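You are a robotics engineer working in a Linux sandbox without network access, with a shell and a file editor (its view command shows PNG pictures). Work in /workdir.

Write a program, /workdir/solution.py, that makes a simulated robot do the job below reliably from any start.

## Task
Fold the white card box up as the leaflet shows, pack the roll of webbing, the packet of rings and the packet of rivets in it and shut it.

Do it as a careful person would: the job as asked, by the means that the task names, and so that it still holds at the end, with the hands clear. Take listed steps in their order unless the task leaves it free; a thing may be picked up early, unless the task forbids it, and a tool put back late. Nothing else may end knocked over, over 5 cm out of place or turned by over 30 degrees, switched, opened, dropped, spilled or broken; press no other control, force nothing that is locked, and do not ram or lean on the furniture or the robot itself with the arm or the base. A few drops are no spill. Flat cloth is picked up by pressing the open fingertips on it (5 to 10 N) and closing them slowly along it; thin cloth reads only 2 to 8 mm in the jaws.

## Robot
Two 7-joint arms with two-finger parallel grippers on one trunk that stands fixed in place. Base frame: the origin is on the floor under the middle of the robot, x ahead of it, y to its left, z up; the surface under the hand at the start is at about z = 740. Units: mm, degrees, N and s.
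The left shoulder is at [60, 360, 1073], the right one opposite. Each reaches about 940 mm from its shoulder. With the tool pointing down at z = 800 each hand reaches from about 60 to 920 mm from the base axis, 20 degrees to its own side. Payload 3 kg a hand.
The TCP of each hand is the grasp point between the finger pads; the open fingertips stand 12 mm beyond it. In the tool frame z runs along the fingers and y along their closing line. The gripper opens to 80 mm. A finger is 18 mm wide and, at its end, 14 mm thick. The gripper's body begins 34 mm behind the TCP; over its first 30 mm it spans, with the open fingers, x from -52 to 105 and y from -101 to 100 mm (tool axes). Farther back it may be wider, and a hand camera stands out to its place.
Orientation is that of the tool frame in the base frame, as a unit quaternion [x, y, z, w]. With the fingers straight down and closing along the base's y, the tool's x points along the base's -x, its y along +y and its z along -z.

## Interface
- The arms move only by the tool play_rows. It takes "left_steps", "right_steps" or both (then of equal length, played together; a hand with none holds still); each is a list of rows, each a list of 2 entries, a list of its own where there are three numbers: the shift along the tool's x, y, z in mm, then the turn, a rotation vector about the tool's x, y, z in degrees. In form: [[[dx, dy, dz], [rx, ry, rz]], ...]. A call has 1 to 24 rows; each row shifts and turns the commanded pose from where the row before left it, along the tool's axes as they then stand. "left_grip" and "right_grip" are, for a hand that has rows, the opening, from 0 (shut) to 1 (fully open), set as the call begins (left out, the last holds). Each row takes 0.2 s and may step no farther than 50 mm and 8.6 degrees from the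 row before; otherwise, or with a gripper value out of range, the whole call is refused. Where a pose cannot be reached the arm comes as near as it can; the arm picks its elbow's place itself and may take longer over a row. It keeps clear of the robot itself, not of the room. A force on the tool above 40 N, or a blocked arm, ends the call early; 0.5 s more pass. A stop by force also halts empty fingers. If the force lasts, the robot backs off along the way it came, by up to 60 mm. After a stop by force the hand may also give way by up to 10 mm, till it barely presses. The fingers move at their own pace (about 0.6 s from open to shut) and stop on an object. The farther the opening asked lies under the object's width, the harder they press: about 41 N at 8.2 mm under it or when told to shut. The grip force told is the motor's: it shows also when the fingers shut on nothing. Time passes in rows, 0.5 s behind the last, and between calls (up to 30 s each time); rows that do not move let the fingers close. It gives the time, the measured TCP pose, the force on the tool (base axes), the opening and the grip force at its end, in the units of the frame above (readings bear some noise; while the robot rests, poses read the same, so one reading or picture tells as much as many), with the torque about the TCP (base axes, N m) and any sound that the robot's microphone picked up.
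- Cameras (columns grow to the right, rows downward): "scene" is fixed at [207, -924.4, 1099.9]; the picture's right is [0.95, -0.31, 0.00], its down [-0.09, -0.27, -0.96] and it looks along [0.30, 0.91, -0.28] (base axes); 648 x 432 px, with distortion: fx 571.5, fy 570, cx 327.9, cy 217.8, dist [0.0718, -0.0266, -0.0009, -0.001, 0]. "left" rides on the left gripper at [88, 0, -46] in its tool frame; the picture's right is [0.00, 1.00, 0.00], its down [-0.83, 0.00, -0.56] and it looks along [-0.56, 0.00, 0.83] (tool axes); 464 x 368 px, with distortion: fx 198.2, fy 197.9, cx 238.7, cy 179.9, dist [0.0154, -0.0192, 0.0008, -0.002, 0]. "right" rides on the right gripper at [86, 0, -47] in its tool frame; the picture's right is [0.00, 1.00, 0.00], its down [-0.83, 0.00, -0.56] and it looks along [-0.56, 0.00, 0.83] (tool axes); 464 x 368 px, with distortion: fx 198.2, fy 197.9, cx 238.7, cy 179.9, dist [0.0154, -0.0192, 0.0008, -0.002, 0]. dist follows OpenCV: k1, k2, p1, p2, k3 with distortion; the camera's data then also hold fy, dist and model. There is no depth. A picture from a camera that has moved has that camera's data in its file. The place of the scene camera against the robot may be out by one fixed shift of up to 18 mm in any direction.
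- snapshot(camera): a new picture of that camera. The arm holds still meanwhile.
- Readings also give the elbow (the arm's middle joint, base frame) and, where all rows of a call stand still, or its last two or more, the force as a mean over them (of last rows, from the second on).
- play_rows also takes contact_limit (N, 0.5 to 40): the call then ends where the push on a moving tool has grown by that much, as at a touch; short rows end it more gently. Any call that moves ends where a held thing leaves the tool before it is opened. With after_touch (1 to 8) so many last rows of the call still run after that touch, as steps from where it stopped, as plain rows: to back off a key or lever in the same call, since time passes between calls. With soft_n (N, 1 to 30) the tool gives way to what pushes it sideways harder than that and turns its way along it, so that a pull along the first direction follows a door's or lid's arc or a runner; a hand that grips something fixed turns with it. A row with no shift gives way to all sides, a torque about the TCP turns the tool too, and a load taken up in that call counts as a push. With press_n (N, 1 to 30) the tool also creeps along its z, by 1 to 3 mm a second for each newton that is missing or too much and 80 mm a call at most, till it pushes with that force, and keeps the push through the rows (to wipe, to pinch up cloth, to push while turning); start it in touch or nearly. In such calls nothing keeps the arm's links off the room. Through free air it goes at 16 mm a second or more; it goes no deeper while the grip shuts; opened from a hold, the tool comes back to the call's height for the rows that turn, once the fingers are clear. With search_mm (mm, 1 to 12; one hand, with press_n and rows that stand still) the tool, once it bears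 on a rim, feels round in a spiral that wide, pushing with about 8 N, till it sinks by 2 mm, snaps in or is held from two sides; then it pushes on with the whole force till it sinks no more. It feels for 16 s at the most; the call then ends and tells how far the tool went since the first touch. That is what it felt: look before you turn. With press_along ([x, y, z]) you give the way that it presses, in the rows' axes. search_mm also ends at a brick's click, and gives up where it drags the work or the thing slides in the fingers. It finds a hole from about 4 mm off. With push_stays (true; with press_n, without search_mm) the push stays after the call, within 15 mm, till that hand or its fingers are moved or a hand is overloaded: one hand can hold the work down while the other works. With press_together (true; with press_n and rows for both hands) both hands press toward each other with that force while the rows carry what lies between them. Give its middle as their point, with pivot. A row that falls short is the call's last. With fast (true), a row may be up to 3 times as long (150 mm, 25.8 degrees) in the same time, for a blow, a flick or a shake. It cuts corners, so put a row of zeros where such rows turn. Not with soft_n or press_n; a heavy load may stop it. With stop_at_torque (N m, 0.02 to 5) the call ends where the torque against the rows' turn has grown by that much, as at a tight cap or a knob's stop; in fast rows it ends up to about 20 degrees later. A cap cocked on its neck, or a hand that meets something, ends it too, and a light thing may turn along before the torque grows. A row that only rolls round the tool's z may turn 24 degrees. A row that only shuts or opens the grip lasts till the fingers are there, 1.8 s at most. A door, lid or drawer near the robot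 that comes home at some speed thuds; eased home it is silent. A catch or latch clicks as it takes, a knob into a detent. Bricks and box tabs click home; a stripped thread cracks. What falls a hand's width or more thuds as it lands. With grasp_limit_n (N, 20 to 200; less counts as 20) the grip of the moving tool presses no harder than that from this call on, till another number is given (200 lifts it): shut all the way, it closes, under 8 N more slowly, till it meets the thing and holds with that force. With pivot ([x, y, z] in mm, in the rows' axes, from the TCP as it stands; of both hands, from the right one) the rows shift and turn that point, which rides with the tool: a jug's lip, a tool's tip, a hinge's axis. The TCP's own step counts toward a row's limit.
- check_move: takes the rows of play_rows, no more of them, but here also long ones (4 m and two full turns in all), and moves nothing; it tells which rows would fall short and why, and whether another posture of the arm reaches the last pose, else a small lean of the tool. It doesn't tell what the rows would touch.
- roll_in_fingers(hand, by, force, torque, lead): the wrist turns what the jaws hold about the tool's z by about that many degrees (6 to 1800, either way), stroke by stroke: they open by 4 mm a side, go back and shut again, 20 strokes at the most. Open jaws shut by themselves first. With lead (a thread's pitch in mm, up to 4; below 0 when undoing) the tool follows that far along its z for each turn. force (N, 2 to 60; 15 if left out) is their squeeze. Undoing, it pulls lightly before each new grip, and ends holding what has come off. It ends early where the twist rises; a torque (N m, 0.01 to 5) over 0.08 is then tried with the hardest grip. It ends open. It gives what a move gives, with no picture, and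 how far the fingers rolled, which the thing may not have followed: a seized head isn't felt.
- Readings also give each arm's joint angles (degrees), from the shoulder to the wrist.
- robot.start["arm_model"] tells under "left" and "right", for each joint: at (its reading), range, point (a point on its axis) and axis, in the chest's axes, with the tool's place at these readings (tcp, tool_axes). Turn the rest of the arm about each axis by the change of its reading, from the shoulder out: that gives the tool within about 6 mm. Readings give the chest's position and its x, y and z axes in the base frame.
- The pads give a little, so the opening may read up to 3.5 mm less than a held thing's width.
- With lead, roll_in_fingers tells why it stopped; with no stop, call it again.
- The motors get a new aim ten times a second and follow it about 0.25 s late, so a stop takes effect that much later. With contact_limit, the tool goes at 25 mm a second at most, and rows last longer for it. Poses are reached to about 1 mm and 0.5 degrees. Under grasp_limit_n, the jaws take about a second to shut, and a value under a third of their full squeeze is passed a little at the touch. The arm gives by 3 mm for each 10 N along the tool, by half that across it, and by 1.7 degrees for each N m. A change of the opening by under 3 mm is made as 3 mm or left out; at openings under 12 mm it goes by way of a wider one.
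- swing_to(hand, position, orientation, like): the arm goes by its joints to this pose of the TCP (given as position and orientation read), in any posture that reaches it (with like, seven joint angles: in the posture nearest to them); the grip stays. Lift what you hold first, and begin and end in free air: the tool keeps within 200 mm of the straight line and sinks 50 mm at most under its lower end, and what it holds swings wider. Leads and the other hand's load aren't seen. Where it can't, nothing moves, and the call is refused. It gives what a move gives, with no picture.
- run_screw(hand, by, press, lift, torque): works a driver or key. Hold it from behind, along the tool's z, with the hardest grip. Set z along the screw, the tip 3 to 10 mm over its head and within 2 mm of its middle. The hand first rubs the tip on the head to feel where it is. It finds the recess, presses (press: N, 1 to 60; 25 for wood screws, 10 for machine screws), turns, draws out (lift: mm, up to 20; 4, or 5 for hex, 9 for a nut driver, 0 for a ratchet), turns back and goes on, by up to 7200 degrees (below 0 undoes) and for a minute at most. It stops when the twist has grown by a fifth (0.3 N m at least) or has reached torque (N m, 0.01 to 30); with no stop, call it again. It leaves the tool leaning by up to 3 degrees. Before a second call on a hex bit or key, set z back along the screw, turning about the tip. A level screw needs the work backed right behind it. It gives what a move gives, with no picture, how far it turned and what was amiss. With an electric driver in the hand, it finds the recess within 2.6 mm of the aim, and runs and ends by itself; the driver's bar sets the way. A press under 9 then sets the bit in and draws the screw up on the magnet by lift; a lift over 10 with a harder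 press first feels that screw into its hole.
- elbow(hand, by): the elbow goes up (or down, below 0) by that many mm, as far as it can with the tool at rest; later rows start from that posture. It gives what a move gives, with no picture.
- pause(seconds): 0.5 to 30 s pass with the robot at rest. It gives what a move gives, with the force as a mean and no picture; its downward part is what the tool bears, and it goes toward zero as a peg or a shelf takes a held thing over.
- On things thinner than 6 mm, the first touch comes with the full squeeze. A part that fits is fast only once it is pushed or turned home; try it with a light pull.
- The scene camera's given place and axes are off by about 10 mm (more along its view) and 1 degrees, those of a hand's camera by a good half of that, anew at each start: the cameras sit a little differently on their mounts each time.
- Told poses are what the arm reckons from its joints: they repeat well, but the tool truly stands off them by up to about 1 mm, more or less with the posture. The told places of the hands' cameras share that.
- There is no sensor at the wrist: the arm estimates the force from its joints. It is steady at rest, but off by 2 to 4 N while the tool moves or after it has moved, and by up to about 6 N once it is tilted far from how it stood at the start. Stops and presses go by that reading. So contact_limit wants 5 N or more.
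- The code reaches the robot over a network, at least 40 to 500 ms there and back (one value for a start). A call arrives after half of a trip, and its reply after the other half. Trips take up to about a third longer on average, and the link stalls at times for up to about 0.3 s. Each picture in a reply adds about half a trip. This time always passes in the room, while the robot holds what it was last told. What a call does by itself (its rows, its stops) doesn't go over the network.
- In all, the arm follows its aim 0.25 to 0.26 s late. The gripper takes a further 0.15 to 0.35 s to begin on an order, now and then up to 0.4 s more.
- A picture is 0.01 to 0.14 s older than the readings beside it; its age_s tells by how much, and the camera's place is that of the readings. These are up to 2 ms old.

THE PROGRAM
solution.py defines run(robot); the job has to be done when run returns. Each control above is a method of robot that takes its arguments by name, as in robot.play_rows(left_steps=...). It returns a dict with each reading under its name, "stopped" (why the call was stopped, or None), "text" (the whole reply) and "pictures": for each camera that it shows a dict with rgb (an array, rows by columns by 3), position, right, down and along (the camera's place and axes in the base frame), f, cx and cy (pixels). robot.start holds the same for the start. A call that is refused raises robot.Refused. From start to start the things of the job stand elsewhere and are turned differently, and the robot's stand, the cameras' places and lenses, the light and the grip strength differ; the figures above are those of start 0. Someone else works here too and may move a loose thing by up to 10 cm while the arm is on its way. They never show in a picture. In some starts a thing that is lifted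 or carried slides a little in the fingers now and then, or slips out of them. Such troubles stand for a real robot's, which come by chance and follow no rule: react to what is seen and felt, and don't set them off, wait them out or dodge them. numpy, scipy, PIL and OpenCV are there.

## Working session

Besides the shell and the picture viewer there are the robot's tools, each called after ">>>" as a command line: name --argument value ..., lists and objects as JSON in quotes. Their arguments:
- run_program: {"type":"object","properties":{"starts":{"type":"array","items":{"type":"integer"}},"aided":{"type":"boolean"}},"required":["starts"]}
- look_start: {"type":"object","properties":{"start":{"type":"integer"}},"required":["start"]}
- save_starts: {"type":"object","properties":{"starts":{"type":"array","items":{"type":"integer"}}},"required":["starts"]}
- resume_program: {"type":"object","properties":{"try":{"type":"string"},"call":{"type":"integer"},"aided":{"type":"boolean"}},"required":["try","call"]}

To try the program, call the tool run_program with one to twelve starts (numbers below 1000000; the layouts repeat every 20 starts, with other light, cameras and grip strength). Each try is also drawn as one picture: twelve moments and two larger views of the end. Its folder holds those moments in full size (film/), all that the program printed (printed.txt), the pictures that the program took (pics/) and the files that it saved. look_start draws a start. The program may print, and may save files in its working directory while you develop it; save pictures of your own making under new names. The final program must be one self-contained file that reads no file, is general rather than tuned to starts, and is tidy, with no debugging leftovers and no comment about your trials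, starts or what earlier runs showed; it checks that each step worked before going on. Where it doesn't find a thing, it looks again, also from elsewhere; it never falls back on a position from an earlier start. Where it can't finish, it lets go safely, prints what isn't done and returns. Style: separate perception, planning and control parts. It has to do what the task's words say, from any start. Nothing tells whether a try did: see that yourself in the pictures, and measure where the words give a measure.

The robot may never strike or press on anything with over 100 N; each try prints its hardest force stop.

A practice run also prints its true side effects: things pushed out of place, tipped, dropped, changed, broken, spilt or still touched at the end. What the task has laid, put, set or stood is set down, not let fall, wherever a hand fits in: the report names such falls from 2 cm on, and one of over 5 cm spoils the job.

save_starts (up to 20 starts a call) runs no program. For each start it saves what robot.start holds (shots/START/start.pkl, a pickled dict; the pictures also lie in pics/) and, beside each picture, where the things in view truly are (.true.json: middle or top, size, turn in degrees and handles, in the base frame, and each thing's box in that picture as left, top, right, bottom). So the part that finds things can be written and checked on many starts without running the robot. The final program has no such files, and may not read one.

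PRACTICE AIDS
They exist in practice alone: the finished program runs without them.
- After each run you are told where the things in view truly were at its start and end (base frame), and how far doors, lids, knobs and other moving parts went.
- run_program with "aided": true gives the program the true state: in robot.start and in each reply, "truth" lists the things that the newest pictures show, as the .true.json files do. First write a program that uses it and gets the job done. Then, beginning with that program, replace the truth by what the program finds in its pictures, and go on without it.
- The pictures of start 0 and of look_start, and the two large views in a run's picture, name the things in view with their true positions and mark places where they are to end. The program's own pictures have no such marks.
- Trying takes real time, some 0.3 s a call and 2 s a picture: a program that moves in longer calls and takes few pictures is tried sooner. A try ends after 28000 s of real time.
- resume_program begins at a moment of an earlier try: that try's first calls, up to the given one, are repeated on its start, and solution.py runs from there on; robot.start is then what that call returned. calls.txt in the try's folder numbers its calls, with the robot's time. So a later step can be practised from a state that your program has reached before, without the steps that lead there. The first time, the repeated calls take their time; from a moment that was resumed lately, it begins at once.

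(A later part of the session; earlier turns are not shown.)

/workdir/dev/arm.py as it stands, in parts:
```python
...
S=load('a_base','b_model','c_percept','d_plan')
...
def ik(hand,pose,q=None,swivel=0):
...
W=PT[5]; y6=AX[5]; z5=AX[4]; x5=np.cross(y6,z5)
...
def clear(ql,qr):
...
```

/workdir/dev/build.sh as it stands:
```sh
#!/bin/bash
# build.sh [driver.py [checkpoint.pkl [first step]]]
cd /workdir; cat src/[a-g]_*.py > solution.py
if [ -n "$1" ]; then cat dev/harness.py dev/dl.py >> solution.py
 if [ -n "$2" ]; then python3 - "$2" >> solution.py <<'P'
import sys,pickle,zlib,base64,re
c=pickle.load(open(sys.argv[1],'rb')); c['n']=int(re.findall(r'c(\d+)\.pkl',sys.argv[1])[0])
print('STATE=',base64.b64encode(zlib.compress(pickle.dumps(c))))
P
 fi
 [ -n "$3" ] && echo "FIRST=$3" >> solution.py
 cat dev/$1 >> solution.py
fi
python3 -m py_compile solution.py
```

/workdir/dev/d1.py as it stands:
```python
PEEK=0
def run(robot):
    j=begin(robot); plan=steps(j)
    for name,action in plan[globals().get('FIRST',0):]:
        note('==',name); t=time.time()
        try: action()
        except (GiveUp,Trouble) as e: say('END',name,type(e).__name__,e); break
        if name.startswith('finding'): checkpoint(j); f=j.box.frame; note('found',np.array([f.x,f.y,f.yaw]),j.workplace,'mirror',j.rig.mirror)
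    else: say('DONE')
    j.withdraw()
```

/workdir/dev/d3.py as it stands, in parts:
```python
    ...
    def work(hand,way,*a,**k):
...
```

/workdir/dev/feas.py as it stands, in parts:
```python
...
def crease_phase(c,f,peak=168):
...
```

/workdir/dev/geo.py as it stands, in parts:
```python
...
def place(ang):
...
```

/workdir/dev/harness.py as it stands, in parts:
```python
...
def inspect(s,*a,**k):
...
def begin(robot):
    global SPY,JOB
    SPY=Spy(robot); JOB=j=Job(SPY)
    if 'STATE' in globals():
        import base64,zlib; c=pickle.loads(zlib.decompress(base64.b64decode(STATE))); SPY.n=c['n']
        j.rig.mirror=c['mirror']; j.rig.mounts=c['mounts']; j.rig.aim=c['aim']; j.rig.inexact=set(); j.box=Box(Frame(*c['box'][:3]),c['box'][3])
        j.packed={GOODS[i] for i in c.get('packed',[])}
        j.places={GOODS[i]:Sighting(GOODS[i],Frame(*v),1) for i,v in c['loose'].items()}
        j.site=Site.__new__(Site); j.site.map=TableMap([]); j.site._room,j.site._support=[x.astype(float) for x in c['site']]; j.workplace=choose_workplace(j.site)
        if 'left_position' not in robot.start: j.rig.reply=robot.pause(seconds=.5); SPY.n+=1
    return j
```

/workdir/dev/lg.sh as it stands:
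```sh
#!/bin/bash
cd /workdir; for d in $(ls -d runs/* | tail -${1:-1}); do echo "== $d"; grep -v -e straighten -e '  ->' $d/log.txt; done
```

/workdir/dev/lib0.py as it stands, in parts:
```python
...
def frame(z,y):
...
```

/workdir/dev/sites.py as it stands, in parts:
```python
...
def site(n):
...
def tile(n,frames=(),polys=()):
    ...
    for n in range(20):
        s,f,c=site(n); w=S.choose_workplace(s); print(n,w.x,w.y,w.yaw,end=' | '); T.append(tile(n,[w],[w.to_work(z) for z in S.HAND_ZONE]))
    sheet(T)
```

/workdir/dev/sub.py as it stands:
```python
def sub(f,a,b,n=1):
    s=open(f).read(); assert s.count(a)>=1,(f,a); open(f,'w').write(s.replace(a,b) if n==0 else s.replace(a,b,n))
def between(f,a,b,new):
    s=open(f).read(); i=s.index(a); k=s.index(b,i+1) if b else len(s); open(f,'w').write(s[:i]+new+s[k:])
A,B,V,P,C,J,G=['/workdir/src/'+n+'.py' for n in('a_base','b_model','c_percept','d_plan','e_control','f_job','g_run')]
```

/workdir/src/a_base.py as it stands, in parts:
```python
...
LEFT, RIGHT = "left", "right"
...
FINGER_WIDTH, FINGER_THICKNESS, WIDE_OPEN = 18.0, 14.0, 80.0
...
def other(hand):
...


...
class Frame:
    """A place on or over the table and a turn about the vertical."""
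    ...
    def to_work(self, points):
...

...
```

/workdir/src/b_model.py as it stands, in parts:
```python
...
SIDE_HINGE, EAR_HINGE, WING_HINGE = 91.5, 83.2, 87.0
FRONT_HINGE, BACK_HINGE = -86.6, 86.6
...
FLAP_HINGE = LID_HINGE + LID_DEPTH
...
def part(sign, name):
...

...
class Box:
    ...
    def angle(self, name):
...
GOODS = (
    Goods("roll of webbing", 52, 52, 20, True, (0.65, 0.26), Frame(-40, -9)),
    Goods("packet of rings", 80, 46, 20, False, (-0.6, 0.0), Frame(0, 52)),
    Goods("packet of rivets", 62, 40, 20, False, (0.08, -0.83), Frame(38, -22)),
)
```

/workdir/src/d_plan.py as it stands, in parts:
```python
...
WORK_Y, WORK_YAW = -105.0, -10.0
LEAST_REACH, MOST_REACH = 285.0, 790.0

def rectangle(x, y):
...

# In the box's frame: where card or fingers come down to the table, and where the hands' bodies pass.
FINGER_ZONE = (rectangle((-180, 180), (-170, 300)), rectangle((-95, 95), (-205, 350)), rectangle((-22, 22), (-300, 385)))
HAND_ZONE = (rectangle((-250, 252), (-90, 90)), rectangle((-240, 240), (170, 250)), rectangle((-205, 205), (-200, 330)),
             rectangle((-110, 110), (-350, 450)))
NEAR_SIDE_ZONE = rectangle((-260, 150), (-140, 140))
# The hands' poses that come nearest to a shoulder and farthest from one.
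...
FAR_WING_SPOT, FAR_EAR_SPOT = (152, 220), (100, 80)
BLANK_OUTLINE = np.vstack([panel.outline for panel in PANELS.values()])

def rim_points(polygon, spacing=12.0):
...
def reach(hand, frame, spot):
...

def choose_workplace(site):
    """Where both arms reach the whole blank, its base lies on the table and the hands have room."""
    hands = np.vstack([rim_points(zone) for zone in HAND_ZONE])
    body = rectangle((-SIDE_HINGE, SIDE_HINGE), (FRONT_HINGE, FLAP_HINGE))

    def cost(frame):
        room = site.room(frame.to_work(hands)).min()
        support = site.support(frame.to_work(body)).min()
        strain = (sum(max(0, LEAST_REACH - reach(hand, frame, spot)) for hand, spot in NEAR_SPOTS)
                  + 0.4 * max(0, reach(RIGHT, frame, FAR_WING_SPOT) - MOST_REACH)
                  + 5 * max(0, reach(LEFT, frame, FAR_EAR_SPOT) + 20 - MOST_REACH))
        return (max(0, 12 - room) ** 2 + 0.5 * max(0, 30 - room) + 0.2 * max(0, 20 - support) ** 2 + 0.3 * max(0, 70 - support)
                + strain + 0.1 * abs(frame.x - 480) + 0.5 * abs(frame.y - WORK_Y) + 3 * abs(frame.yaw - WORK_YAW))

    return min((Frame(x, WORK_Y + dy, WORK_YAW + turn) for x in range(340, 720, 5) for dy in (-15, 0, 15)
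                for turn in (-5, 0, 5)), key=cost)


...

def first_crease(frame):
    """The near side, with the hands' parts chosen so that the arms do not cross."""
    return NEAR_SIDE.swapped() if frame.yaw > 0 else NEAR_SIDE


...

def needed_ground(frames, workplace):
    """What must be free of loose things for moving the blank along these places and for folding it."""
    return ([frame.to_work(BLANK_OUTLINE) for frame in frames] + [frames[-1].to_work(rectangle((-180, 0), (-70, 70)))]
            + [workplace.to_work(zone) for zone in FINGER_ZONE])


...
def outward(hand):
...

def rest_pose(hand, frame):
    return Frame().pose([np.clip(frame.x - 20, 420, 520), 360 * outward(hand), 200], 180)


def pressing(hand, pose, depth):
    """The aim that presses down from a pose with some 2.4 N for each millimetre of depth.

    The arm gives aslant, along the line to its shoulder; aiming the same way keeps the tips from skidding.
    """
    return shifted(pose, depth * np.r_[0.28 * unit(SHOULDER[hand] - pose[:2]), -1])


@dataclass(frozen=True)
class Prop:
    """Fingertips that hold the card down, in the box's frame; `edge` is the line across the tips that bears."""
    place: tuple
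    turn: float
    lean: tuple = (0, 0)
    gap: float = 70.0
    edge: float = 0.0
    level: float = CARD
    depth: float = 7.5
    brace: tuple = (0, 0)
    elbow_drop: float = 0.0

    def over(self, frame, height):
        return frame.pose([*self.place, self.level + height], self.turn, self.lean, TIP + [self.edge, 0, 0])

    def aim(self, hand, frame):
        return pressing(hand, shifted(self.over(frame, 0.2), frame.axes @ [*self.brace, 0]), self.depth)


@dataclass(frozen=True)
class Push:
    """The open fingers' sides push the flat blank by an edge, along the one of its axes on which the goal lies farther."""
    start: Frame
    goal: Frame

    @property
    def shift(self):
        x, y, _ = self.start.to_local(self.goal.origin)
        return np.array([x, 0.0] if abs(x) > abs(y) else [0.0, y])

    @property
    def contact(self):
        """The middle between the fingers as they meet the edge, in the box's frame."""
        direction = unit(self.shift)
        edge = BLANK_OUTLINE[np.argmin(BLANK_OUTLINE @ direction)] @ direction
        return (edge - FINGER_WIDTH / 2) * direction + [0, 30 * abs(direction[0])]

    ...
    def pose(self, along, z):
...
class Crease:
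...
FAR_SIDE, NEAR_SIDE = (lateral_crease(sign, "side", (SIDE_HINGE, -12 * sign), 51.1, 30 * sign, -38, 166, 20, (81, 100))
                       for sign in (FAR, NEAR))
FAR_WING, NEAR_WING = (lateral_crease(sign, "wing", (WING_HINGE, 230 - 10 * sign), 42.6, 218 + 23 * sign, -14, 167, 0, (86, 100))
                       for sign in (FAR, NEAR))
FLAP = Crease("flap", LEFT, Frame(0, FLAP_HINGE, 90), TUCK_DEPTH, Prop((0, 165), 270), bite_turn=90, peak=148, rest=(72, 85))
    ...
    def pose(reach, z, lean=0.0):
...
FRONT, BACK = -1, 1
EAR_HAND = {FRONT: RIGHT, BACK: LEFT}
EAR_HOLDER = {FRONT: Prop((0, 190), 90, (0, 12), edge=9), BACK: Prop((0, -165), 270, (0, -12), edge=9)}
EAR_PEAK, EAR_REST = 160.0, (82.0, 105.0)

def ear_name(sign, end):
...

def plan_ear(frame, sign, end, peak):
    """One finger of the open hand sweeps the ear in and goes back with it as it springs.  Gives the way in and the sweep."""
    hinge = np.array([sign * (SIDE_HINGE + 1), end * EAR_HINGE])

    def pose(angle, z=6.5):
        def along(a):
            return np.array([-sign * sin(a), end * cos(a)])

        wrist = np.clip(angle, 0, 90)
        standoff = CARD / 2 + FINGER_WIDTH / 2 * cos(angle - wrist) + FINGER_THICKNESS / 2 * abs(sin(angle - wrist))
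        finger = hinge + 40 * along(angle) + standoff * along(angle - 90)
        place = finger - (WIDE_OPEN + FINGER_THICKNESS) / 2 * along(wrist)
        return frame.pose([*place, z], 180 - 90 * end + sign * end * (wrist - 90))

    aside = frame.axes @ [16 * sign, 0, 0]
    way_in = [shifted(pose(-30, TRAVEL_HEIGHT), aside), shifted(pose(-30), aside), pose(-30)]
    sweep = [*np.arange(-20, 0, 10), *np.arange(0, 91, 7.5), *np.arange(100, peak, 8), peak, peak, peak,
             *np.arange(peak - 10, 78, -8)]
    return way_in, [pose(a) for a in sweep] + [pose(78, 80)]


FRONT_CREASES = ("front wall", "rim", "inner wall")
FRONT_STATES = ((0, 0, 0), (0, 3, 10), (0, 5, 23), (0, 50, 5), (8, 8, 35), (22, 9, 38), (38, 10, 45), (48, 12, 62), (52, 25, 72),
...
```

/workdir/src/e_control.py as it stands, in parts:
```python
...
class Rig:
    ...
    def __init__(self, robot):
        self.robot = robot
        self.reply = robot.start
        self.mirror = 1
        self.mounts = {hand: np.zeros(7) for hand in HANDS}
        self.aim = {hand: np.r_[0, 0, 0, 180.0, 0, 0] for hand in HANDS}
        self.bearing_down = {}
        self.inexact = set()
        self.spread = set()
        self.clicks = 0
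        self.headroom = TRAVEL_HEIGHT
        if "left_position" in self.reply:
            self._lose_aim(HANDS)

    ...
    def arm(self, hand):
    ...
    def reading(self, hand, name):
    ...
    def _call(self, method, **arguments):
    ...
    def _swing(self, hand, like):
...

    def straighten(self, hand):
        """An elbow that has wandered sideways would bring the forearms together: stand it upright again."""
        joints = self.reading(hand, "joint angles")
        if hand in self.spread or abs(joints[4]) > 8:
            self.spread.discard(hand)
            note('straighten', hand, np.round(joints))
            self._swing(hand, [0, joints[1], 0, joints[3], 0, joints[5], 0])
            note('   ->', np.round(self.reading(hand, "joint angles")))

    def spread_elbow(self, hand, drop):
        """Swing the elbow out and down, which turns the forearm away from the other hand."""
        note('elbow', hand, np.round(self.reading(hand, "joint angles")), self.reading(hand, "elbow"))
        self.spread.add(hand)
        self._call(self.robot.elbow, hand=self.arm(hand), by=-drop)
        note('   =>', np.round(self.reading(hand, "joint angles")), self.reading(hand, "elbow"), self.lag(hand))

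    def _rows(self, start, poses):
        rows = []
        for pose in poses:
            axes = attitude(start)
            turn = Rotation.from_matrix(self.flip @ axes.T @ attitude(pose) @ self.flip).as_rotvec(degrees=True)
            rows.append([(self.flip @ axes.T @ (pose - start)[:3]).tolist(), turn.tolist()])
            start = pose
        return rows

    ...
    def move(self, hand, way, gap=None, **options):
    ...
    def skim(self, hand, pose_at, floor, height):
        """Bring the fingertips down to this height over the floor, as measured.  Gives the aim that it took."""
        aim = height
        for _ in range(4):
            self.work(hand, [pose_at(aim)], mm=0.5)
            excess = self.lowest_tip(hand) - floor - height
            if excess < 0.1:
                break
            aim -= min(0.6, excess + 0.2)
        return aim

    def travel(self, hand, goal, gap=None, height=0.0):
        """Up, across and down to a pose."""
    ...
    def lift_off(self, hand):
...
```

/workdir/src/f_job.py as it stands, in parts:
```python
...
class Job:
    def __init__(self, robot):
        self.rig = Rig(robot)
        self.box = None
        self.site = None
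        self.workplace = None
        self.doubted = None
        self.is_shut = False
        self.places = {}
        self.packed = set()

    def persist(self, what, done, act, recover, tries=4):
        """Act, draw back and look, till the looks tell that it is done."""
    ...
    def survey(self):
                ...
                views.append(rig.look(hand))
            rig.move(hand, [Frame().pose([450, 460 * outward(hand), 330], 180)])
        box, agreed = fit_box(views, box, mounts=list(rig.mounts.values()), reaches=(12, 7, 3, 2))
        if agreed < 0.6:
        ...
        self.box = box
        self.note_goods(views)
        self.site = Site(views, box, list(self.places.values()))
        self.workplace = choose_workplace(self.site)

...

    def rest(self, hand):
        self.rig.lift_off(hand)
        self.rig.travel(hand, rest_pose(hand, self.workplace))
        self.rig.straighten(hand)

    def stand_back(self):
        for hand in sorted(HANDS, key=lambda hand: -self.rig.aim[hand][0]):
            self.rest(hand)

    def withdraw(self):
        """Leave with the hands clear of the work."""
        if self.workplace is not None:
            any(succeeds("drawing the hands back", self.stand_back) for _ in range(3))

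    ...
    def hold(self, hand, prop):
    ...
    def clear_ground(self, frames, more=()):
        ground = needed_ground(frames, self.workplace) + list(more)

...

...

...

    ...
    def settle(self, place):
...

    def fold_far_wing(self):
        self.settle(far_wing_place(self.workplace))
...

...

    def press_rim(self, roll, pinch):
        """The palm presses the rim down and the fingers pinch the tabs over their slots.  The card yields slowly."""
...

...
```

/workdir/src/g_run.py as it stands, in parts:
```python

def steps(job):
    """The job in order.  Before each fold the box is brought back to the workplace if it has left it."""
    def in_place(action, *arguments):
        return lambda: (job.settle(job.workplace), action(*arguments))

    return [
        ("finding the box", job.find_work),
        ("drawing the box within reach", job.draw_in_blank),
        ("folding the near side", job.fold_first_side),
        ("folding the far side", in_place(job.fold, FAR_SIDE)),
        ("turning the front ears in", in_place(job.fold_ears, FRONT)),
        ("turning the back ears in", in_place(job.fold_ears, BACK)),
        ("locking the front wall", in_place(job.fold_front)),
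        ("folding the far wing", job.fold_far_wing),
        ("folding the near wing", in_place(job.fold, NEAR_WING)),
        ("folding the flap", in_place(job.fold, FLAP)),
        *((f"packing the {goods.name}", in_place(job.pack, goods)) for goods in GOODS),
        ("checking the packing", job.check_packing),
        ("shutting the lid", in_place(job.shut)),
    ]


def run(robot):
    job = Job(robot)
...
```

>>> resume_program --try "084_start19" --call 340 --aided true

```text
start 19: the program ran to its end; ended at 798 s after 23 calls; force stops 0; side effects: set box lid is still touched; picture: runs/089_start19/film.png
truly, at the start (base frame, mm): white card box middle [678.0, -32.0, 741.0], turned 24.0 degrees; roll of webbing middle [613.0, -278.0, 750.0], turned 178.0 degrees; white card box inside top [677.0, -30.0, 743.0], turned 24.0 degrees; packet of rings middle [663.0, -436.0, 750.0], turned -146.0 degrees; packet of rivets middle [634.0, 392.0, 750.0], turned -47.0 degrees; white card box left lid wing middle [490.0, 128.0, 741.0], turned to 0.0 degrees (shut 90.0, open 0.0); white card box lid middle [589.0, 169.0, 741.0], turned to -0.0 degrees (shut 90.0, open 0.0); white card box left back ear middle [526.0, 23.0, 741.0], turned to 0.0 degrees (shut 90.0, open 0.0); white card box back wall middle [632.0, 71.0, 741.0], turned to -0.0 degrees (shut 90.0, open 0.0); white card box lid flap middle [548.0, 262.0, 741.0], turned to -0.0 degrees (shut 90.0, open 0.0); white card box left front ear middle [616.0, -182.0, 741.0], turned to -0.0 degrees (shut 90.0, open 0.0); white card box right lid wing middle [685.0, 215.0, 741.0], turned to 0.0 degrees (shut 90.0, open 0.0); white card box left side middle [571.0, -79.0, 741.0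], turned to 0.0 degrees (shut 90.0, open 0.0); white card box right back ear middle [740.0, 118.0, 741.0], turned to 0.0 degrees (shut 90.0, open 0.0); white card box inner wall middle [746.0, -187.0, 741.0], turned to -0.0 degrees (shut 90.0, open 0.0); white card box wall top middle [735.0, -161.0, 741.0], turned to -0.0 degrees (shut 90.0, open 0.0)
truly, at the end (base frame, mm): white card box middle [585.0, -108.0, 742.0], turned -12.0 degrees; roll of webbing middle [540.0, -456.0, 750.0], turned 179.0 degrees; white card box inside top [585.0, -106.0, 743.0], turned -12.0 degrees; packet of rings middle [692.0, -481.0, 750.0], turned -146.0 degrees; packet of rivets middle [634.0, 392.0, 750.0], turned -47.0 degrees; white card box back wall middle [608.0, 2.0, 741.0], turned to -0.1 degrees (shut 90.0, open 0.0); white card box lid middle [630.0, 107.0, 741.0], turned to 0.1 degrees (shut 90.0, open 0.0); white card box lid flap middle [651.0, 207.0, 741.0], turned to -0.0 degrees (shut 90.0, open 0.0); white card box right back ear middle [665.0, -35.0, 768.0], turned to 81.6 degrees (shut 90.0, open 0.0); white card box left back ear middle [541.0, -11.0, 767.0], turned to 84.5 degrees (shut 90.0, open 0.0); white card box right lid wing middle [714.0, 93.0, 761.0], turned to 93.3 degrees (shut 90.0, open 0.0); white card box left lid wing middle [546.0, 128.0, 761.0], turned to 92.5 degrees (shut 90.0, open 0.0); white card box right side middle [675.0, -127.0, 767.0], turned to 88.7 degrees (shut 90.0, open 0.0); white card box left side middle [495.0, -89.0, 767.0], turned to 89.7 degrees (shut 90.0, open 0.0); white card box inner wall middle [569.0, -186.0, 769.0], turned to 99.9 degrees (shut 90.0, open 0.0); white card box wall top middle [568.0, -190.0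, 793.0], turned to 79.2 degrees (shut 90.0, open 0.0)
truly, parts that move: white card box left lid wing turns from 90 (shut) to 0 (open) degrees: 0 at the start, 0 to 167.3 on the way, 92.5 at the end; white card box lid turns from 90 (shut) to 0 (open) degrees: -0 at the start, -0.1 to 0.3 on the way, 0.1 at the end; white card box left back ear turns from 90 (shut) to 0 (open) degrees: 0 at the start, -51.5 to 162.5 on the way, 84.5 at the end; white card box back wall turns from 90 (shut) to 0 (open) degrees: -0 at the start, -0.1 to 2.2 on the way, -0.1 at the end; white card box lid flap turns from 90 (shut) to 0 (open) degrees: -0 at the start, -0 to 0.3 on the way, -0 at the end; white card box left front ear turns from 90 (shut) to 0 (open) degrees: -0 at the start, -46.9 to 162.9 on the way, 89.6 at the end; white card box right lid wing turns from 90 (shut) to 0 (open) degrees: 0 at the start, 0 to 166.7 on the way, 93.3 at the end; white card box left side turns from 90 (shut) to 0 (open) degrees: 0 at the start, 0 to 152.6 on the way, 89.7 at the end
x: the flap slipped off the finger
```

```bash
cd /workdir && bash dev/lg.sh | cut -c1-170; cat $(ls -d runs/* | tail -1)/trace.txt | sed 's/  */ /g' | cut -c1-200
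```

```text
== runs/089_start19
[343] approach 0.61 [-0.1  2.4  0. ] 0.1
[345] right aim [ -1.4 163.4   7.5] lag [1.6 1.6 7.6] tip 3.0 F [-4.0, -0.9, 16.3] other [-0.4 -0.8  2. ] [-0.9, 0.4, 1.3]
[346]       [0.4 0.6 0. ] bw=-0 l=0 fp=0
[348] left aim [  0.  338.5  13. ] lag [ 0.8 -0.4  2.6] tip 2.9 F [-0.9, -0.2, 2.3] other [1.6 1.6 7.6] [-3.9, -0.7, 16.3]
[349]       [0.4 0.6 0. ] fp=-0 bw=-0 l=0
[351] left aim [  0.  359.5  13.9] lag [-0.  -0.7  2.2] tip 3.4 F [-0.9, -1.2, 3.6] other [1.6 1.6 7.6] [-3.9, -0.8, 16.5]
[352]       [0.4 0.6 0. ] fp=-0 bw=-0 l=0
[353] left aim [  0.  359.5  13.3] lag [-0.3 -0.5  2.1] tip 2.7 F [-0.1, -1.2, 3.6] other [1.6 1.6 7.6] [-4.0, -0.7, 16.5]
[354]       [0.4 0.6 0. ] fp=-0 bw=-0 l=0
[355] left aim [  0.  359.5  12.7] lag [-0.3 -0.5  2.7] tip 2.7 F [-0.1, -1.1, 3.6] other [1.6 1.6 7.6] [-3.9, -0.8, 16.3]
[356]       [0.4 0.6 0. ] fp=-0 bw=-0 l=0
[357] left aim [  0.  359.5  12.1] lag [-0.3 -0.7  2.4] tip 1.8 F [-1.5, -1.4, 2.5] other [1.6 1.7 7.6] [-3.9, -0.6, 16.3]
[358]       [0.4 0.6 0. ] fp=-0 bw=-0 l=0
[359] left aim [  0.  349.5  12.7] lag [0.6 5.6 2.1] tip 2.0 F [1.4, 10.0, 1.6] other [1.7 1.1 7.6] [-3.9, -2.9, 17.0]
[360]       [ 0.6 -0.3  0. ] fp=0 bw=-0 l=0
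[360] bite flap dz 0.33 z -1.5 then 1.7 resisted 5.6
[361]    left 1.3
[362] left aim [  0.  364.2  56.7] lag [-0.2 -0.4  2. ] tip 46.0 F [-1.6, -1.9, 1.2] other [1.5 0.5 7.4] [-4.2, -4.8, 16.1]
[363]       [ 0.8 -1.3  0. ] bw=-0 l=0 fp=-0
341 play_rows rest/travel | l p[519 360 214] q[ -8 -5 8 144 1 41 -1] e[116 356 655] | r p[ 520 -360 212] q[ 0 -4 0 143 0 41 0] e[ 118 -360 654]
342 play_rows approach/travel | l p[520 359 214] q[ -8 -5 8 143 1 41 -1] e[116 356 655] | r p[618 55 109] q[ 22 43 17 91 -16 48 -32] e[ 303 -234 512]
344 play_rows bear_down/travel | l p[520 359 214] q[ -8 -5 8 143 1 41 -1] e[116 356 655] | r p[619 56 20] q[ 24 52 15 88 -18 41 -31] e[ 324 -219 463]
345 play_rows work/work | l p[519 359 214] q[ -8 -5 8 143 1 41 -1] e[116 356 655] | r p[619 55 15] q[ 24 53 15 88 -18 41 -32] e[ 326 -219 459]
347 play_rows take_stand/travel | l p[655 224 22] q[ 4 40 9 111 -17 30 14] e[324 330 523] | r p[619 55 15] q[ 24 53 15 88 -18 41 -32] e[ 326 -219 459]
348 play_rows work/work | l p[655 224 16] q[ 4 41 9 111 -18 30 14] e[327 330 519] | r p[619 55 15] q[ 24 53 15 88 -18 41 -32] e[ 326 -219 459]
350 play_rows bite | l p[658 246 18] q[ 2 40 9 111 -17 30 12] e[326 339 521] | r p[619 55 15] q[ 24 53 15 88 -18 41 -32] e[ 326 -219 459]
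351 play_rows work/work | l p[659 244 16] q[ 2 41 9 111 -17 30 12] e[327 338 520] | r p[619 55 15] q[ 24 53 15 88 -18 41 -32] e[ 326 -219 459]
353 play_rows work/work | l p[658 245 15] q[ 2 41 9 111 -17 30 12] e[327 338 519] | r p[619 55 15] q[ 24 53 15 88 -18 41 -32] e[ 326 -219 459]
355 play_rows work/work | l p[658 245 15] q[ 2 41 9 111 -17 30 12] e[327 338 519] | r p[619 55 15] q[ 24 53 15 88 -18 41 -32] e[ 326 -219 459]
357 play_rows work/work | l p[658 244 14] q[ 2 41 9 111 -17 29 12] e[328 338 519] | r p[619 55 15] q[ 24 53 15 88 -18 41 -32] e[ 326 -219 459]
359 play_rows work/work | l p[658 241 15] q[ 3 41 8 111 -18 30 13] e[327 335 519] | r p[619 54 15] q[ 24 53 15 88 -18 41 -32] e[ 326 -219 460]
361 play_rows bite | l p[652 218 46] q[ 4 37 10 112 -17 32 14] e[313 329 537] | r p[618 54 15] q[ 24 53 15 88 -18 41 -32] e[ 326 -220 460]
362 play_rows work/work | l p[660 250 59] q[ 1 35 10 113 -16 33 10] e[308 342 545] | r p[618 54 15] q[ 24 53 15 88 -18 41 -32] e[ 326 -220 460]
```

```bash
cd /workdir/dev && cat > e2.py <<'EOF'
from sub import *
# --- stations
between(P,'# In the box\'s frame: where card','BLANK_OUTLINE =','''# In the box's frame: where card or fingers come down to the table, and where the hands' bodies pass.
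FINGER_ZONE = (rectangle((-180, 180), (-170, 300)), rectangle((-95, 95), (-205, 350)), rectangle((-22, 22), (-300, 385)))
HAND_ZONE = (rectangle((-250, 175), (-200, 330)), rectangle((-110, 110), (-350, 450)))
NEAR_SIDE_ZONE = rectangle((-260, 150), (-140, 140))
''')
between(P,'def choose_workplace(','def first_crease(','''@dataclass(frozen=True)
class Station:
    """What a kind of work asks of the box's place: more room for the hands, and spots that one of them must reach."""
    zones: tuple
    spots: tuple


FAR_TRAY_WORK = Station((rectangle((0, 252), (-90, 90)), rectangle((0, 205), (-200, 200))), ((LEFT, (120, 80)), (RIGHT, (0, -205))))
FAR_WING_WORK = Station((rectangle((0, 240), (170, 250)),), ((RIGHT, (152, 220)),))
NEAR_WORK = Station((), ((LEFT, (-150, 245)), (RIGHT, (-137, -66)), (RIGHT, (0, -250)), (RIGHT, (100, 195))))


def choose_stations(site):
    """For each kind of work a place with the base on the table, room for the hands and an easy reach; one for all if it will do."""
    body = rectangle((-SIDE_HINGE, SIDE_HINGE), (FRONT_HINGE, FLAP_HINGE))
    frames = [Frame(x, WORK_Y + dy, WORK_YAW + turn) for x in range(340, 720, 5) for dy in (15, 0, -15, -60, -90, -120)
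              for turn in (-5, 0, 5)]

    def best(station, favourite):
        hands = np.vstack([rim_points(zone) for zone in HAND_ZONE + station.zones])

        def cost(frame):
            room = site.room(frame.to_work(hands)).min()
            support = site.support(frame.to_work(body)).min()
            reaches = np.array([reach(hand, frame, spot) for hand, spot in station.spots])
            strain = (0.3 * (EASY_REACH - reaches).clip(0) + (LEAST_REACH - reaches).clip(0) + 5 * (reaches - MOST_REACH).clip(0)).sum()
            return (max(0, 12 - room) ** 2 + 0.5 * max(0, 30 - room) + 0.2 * max(0, 20 - support) ** 2 + 0.3 * max(0, 70 - support)
                    + strain + 0.1 * abs(frame.x - 480) + 0.5 * abs(frame.y - WORK_Y) + 3 * abs(frame.yaw - WORK_YAW)
                    - 25 * (frame == favourite))

        return min(frames, key=cost)

    near = best(NEAR_WORK, None)
    return {NEAR_WORK: near, FAR_TRAY_WORK: best(FAR_TRAY_WORK, near), FAR_WING_WORK: best(FAR_WING_WORK, near)}


''')
sub(P,'@dataclass(frozen=True)\nclass Station','@dataclass(frozen=True, eq=False)\nclass Station')
sub(P,'LEAST_REACH, MOST_REACH = 285.0, 790.0','LEAST_REACH, EASY_REACH, MOST_REACH = 285.0, 350.0, 790.0')
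sub(P,'def needed_ground(frames, workplace):','def needed_ground(frames, stations):')
sub(P,'[workplace.to_work(zone) for zone in FINGER_ZONE]','[place.to_work(zone) for place in stations for zone in FINGER_ZONE]')
between(P,'def rest_pose(','def pressing(','''def rest_pose(hand):
    return Frame().pose([480, 360 * outward(hand), 200], 180)


''')
sub(J,'self.workplace = None','self.stations = {}')
sub(J,'self.workplace = choose_workplace(self.site)','self.stations = choose_stations(self.site)')
between(J,'    def rest(self, hand):','    def stand_back','''    def rest(self, hand):
        rig = self.rig
        if hand in rig.inexact or not np.allclose(rig.aim[hand], rest_pose(hand)):
            rig.lift_off(hand)
            rig.travel(hand, rest_pose(hand))
            rig.straighten(hand)

''')
sub(J,'if self.workplace is not None:','if self.stations:')
sub(J,'needed_ground(frames, self.workplace)','needed_ground(frames, self.stations.values())')
between(J,'    def fold_far_wing(self):','    def press_rim(','''    def sweep_ear(self, sign, end):
        rig, hand = self.rig, EAR_HAND[end]
        self.hold(other(hand), EAR_HOLDER[end])
        way_in, sweep = plan_ear(self.box.frame, sign, end)
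        rig.travel(hand, way_in[0], WIDE_OPEN)
        rig.move(hand, way_in[1:])
        rig.work(hand, sweep, mm=25)

    def fold_ear(self, sign, end):
        name = ear_name(sign, end)
        unknowns = [[{part(sign, "side"): a} for a in range(66, 94, 3)], [{name: a} for a in range(-32, 112, 4)]]
        self.persist(f"turning the {name} in", lambda: self.box.angle(name) >= EAR_REST,
                     lambda: self.sweep_ear(sign, end), lambda: self.inspect(0, unknowns))

''')
sub(P,'EAR_PEAK, EAR_REST = 160.0, (82.0, 105.0)','EAR_PEAK, EAR_REST = 171.0, 84.0')
sub(P,'def plan_ear(frame, sign, end, peak):','def plan_ear(frame, sign, end):')
between(P,'    sweep = [*np.arange(-20','FRONT_CREASES','''    sweep = [*np.arange(-20, 0, 10), *np.arange(0, 91, 7.5), *np.arange(100, EAR_PEAK, 8), *[EAR_PEAK] * 3,
             *np.arange(EAR_PEAK - 10, 82, -8)]
    return way_in, [pose(a) for a in sweep] + [pose(82), pose(82, 80)]


''')
between(G,'def steps(job):','def run(','''def steps(job):
    """The job in order.  Before each step the box is brought to the place for that work, unless it lies there."""
    def at(station, action, *arguments):
        return lambda: (job.settle(job.stations[station]), action(*arguments))

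    return [
        ("finding the box", job.find_work),
        ("drawing the box within reach", job.draw_in_blank),
        ("folding the near side", job.fold_first_side),
        ("folding the far side", at(FAR_TRAY_WORK, job.fold, FAR_SIDE)),
        *((f"turning the {ear_name(sign, end)} in", at(station, job.fold_ear, sign, end))
          for sign, station in ((FAR, FAR_TRAY_WORK), (NEAR, NEAR_WORK)) for end in (FRONT, BACK)),
        ("locking the front wall", at(NEAR_WORK, job.fold_front)),
        ("folding the far wing", at(FAR_WING_WORK, job.fold, FAR_WING)),
        ("folding the near wing", at(NEAR_WORK, job.fold, NEAR_WING)),
        ("folding the flap", at(NEAR_WORK, job.fold, FLAP)),
        *((f"packing the {goods.name}", at(NEAR_WORK, job.pack, goods)) for goods in GOODS),
        ("checking the packing", job.check_packing),
        ("shutting the lid", at(NEAR_WORK, job.shut)),
    ]


''')
# --- posture
sub(C,'''        self.spread = set()
''','')
between(C,'    def straighten(self, hand):','    def _rows(','''    def straighten(self, hand):
        """An elbow that has wandered sideways would bring the forearms together: stand it upright again."""
        for _ in range(3):
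            joints = self.reading(hand, "joint angles")
            self._swing(hand, [0, joints[1], 0, joints[3], 0, joints[5], 0])
            if abs(self.reading(hand, "joint angles")[4]) < 8:
                break

    def spread_elbow(self, hand, drop):
        """Swing the elbow out and down, which turns the forearm away from the other hand."""
        joints = np.array(self.reading(hand, "joint angles"))
        self._swing(hand, joints + (20 - joints[2]) * np.array([-1, 0, 1, 0, 0, 0, 0]))
        self._call(self.robot.elbow, hand=self.arm(hand), by=-drop)
        self._swing(hand, self.reading(hand, "joint angles"))

''')
sub(C,'''        aim = height
        for _ in range(4):''','''        aim = height
        for _ in range(6):''')
H='/workdir/dev/harness.py'
sub(H,'j.workplace=choose_workplace(j.site)','j.stations=choose_stations(j.site)')
sub('/workdir/dev/d1.py','j.workplace,',"[(w.x,w.y,w.yaw) for w in j.stations.values()],")
sub('/workdir/dev/sites.py',"w=S.choose_workplace(s); print(n,w.x,w.y,w.yaw,end=' | '); T.append(tile(n,[w],[w.to_work(z) for z in S.HAND_ZONE]))",
 "W=S.choose_stations(s); print(n,[(w.x,w.y,w.yaw) for w in W.values()]); T.append(tile(n,list(W.values()),[w.to_work(z) for k,w in W.items() for z in (k.zones or S.HAND_ZONE)]))")
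EOF
python3 e2.py && rm e2.py && cd .. && grep -n workplace src/*.py; bash dev/build.sh && cd dev && time python3 sites.py; cat > /tmp/t.py <<'EOF'
import sys; sys.path.insert(0,'/workdir/dev')
from feas import *
for f in [S.Frame(*a) for a in((440,-105,-10),(520,-105,-10),(590,-105,-10))]:
    hh,hp,mh,mv=crease_phase(S.FLAP,f,148)
    for sw in(40,-60,-130):
        qh,e=ik(hh,hp,swivel=sw); q=None; o=[]
        for p in mv: q,e=ik(mh,p,q,swivel=40); o.append(clear(q,qh))
        print(f.x,sw,qh.round(),min(o))
EOF
python3 /tmp/t.py
```

```text
0 [(470, -105.0, -10.0), (470, -105.0, -10.0), (445, -105.0, -10.0)]
1 [(440, -105.0, -5.0), (375, -105.0, -5.0), (350, -105.0, -10.0)]
2 [(500, -105.0, -10.0), (500, -105.0, -10.0), (455, -105.0, -10.0)]
3 [(485, -105.0, -5.0), (485, -105.0, -5.0), (445, -105.0, -5.0)]
4 [(465, -105.0, -10.0), (465, -105.0, -10.0), (425, -105.0, -10.0)]
5 [(405, -105.0, -10.0), (375, -105.0, -10.0), (345, -105.0, -5.0)]
6 [(425, -105.0, -5.0), (380, -105.0, -10.0), (350, -105.0, -10.0)]
7 [(550, -105.0, -10.0), (550, -105.0, -10.0), (520, -105.0, -10.0)]
8 [(535, -105.0, -10.0), (495, -105.0, -10.0), (490, -105.0, -5.0)]
9 [(450, -105.0, -10.0), (370, -105.0, -10.0), (375, -105.0, -10.0)]
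10 [(460, -105.0, -5.0), (400, -105.0, -10.0), (370, -105.0, -10.0)]
11 [(460, -105.0, -5.0), (395, -105.0, -5.0), (395, -105.0, -5.0)]
12 [(500, -105.0, -10.0), (500, -105.0, -10.0), (465, -105.0, -10.0)]
13 [(475, -105.0, -10.0), (430, -105.0, -10.0), (410, -105.0, -10.0)]
14 [(465, -105.0, -5.0), (410, -105.0, -10.0), (400, -105.0, -5.0)]
15 [(480, -105.0, -10.0), (480, -105.0, -10.0), (450, -105.0, -10.0)]
16 [(415, -105.0, -5.0), (415, -105.0, -5.0), (350, -105.0, -10.0)]
17 [(500, -105.0, -10.0), (500, -105.0, -10.0), (465, -105.0, -10.0)]
18 [(445, -105.0, -10.0), (415, -105.0, -10.0), (400, -105.0, -5.0)]
19 [(590, -105.0, -10.0), (590, -105.0, -10.0), (585, -195.0, -5.0)]
440 40 [ 30.  39.  14. 117. -20.  27. -21.] (np.float64(12.52051640906328), 'hh')
440 -60 [ 69.  40. -21. 116.  29.  29. -54.] (np.float64(0.5128646425428017), '55')
440 -130 [ 88.  49. -41. 113.  53.  38. -68.] (np.float64(0.7437859493040958), '55')
520 40 [ 26.  46.  15. 103. -19.  34. -28.] (np.float64(9.403116961989406), '55')
520 -60 [ 61.  47. -22. 102.  28.  36. -57.] (np.float64(0.40514778788279693), '55')
520 -130 [ 72.  52. -33. 101.  42.  40. -65.] (np.float64(0.43728124106943794), '55')
590 40 [ 23.  53.  16.  88. -19.  42. -32.] (np.float64(1.3292566873321572), '55')
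590 -60 [ 57.  55. -24.  87.  29.  44. -59.] (np.float64(0.5144252587462327), '55')
590 -130 [ 62.  58. -31.  86.  37.  46. -63.] (np.float64(0.35680685083117003), '55')
real	0m6.808s
user	0m6.858s
sys	0m0.080s
```

```bash
cd /workdir && ls && wc -l src/*.py
```

```text
__pycache__
dev
pics
runs
shots
sites
solution.py
src
src_bak_2140
start0
view
  143 src/a_base.py
  128 src/b_model.py
  394 src/c_percept.py
  523 src/d_plan.py
  225 src/e_control.py
  565 src/f_job.py
   36 src/g_run.py
 2014 total
```

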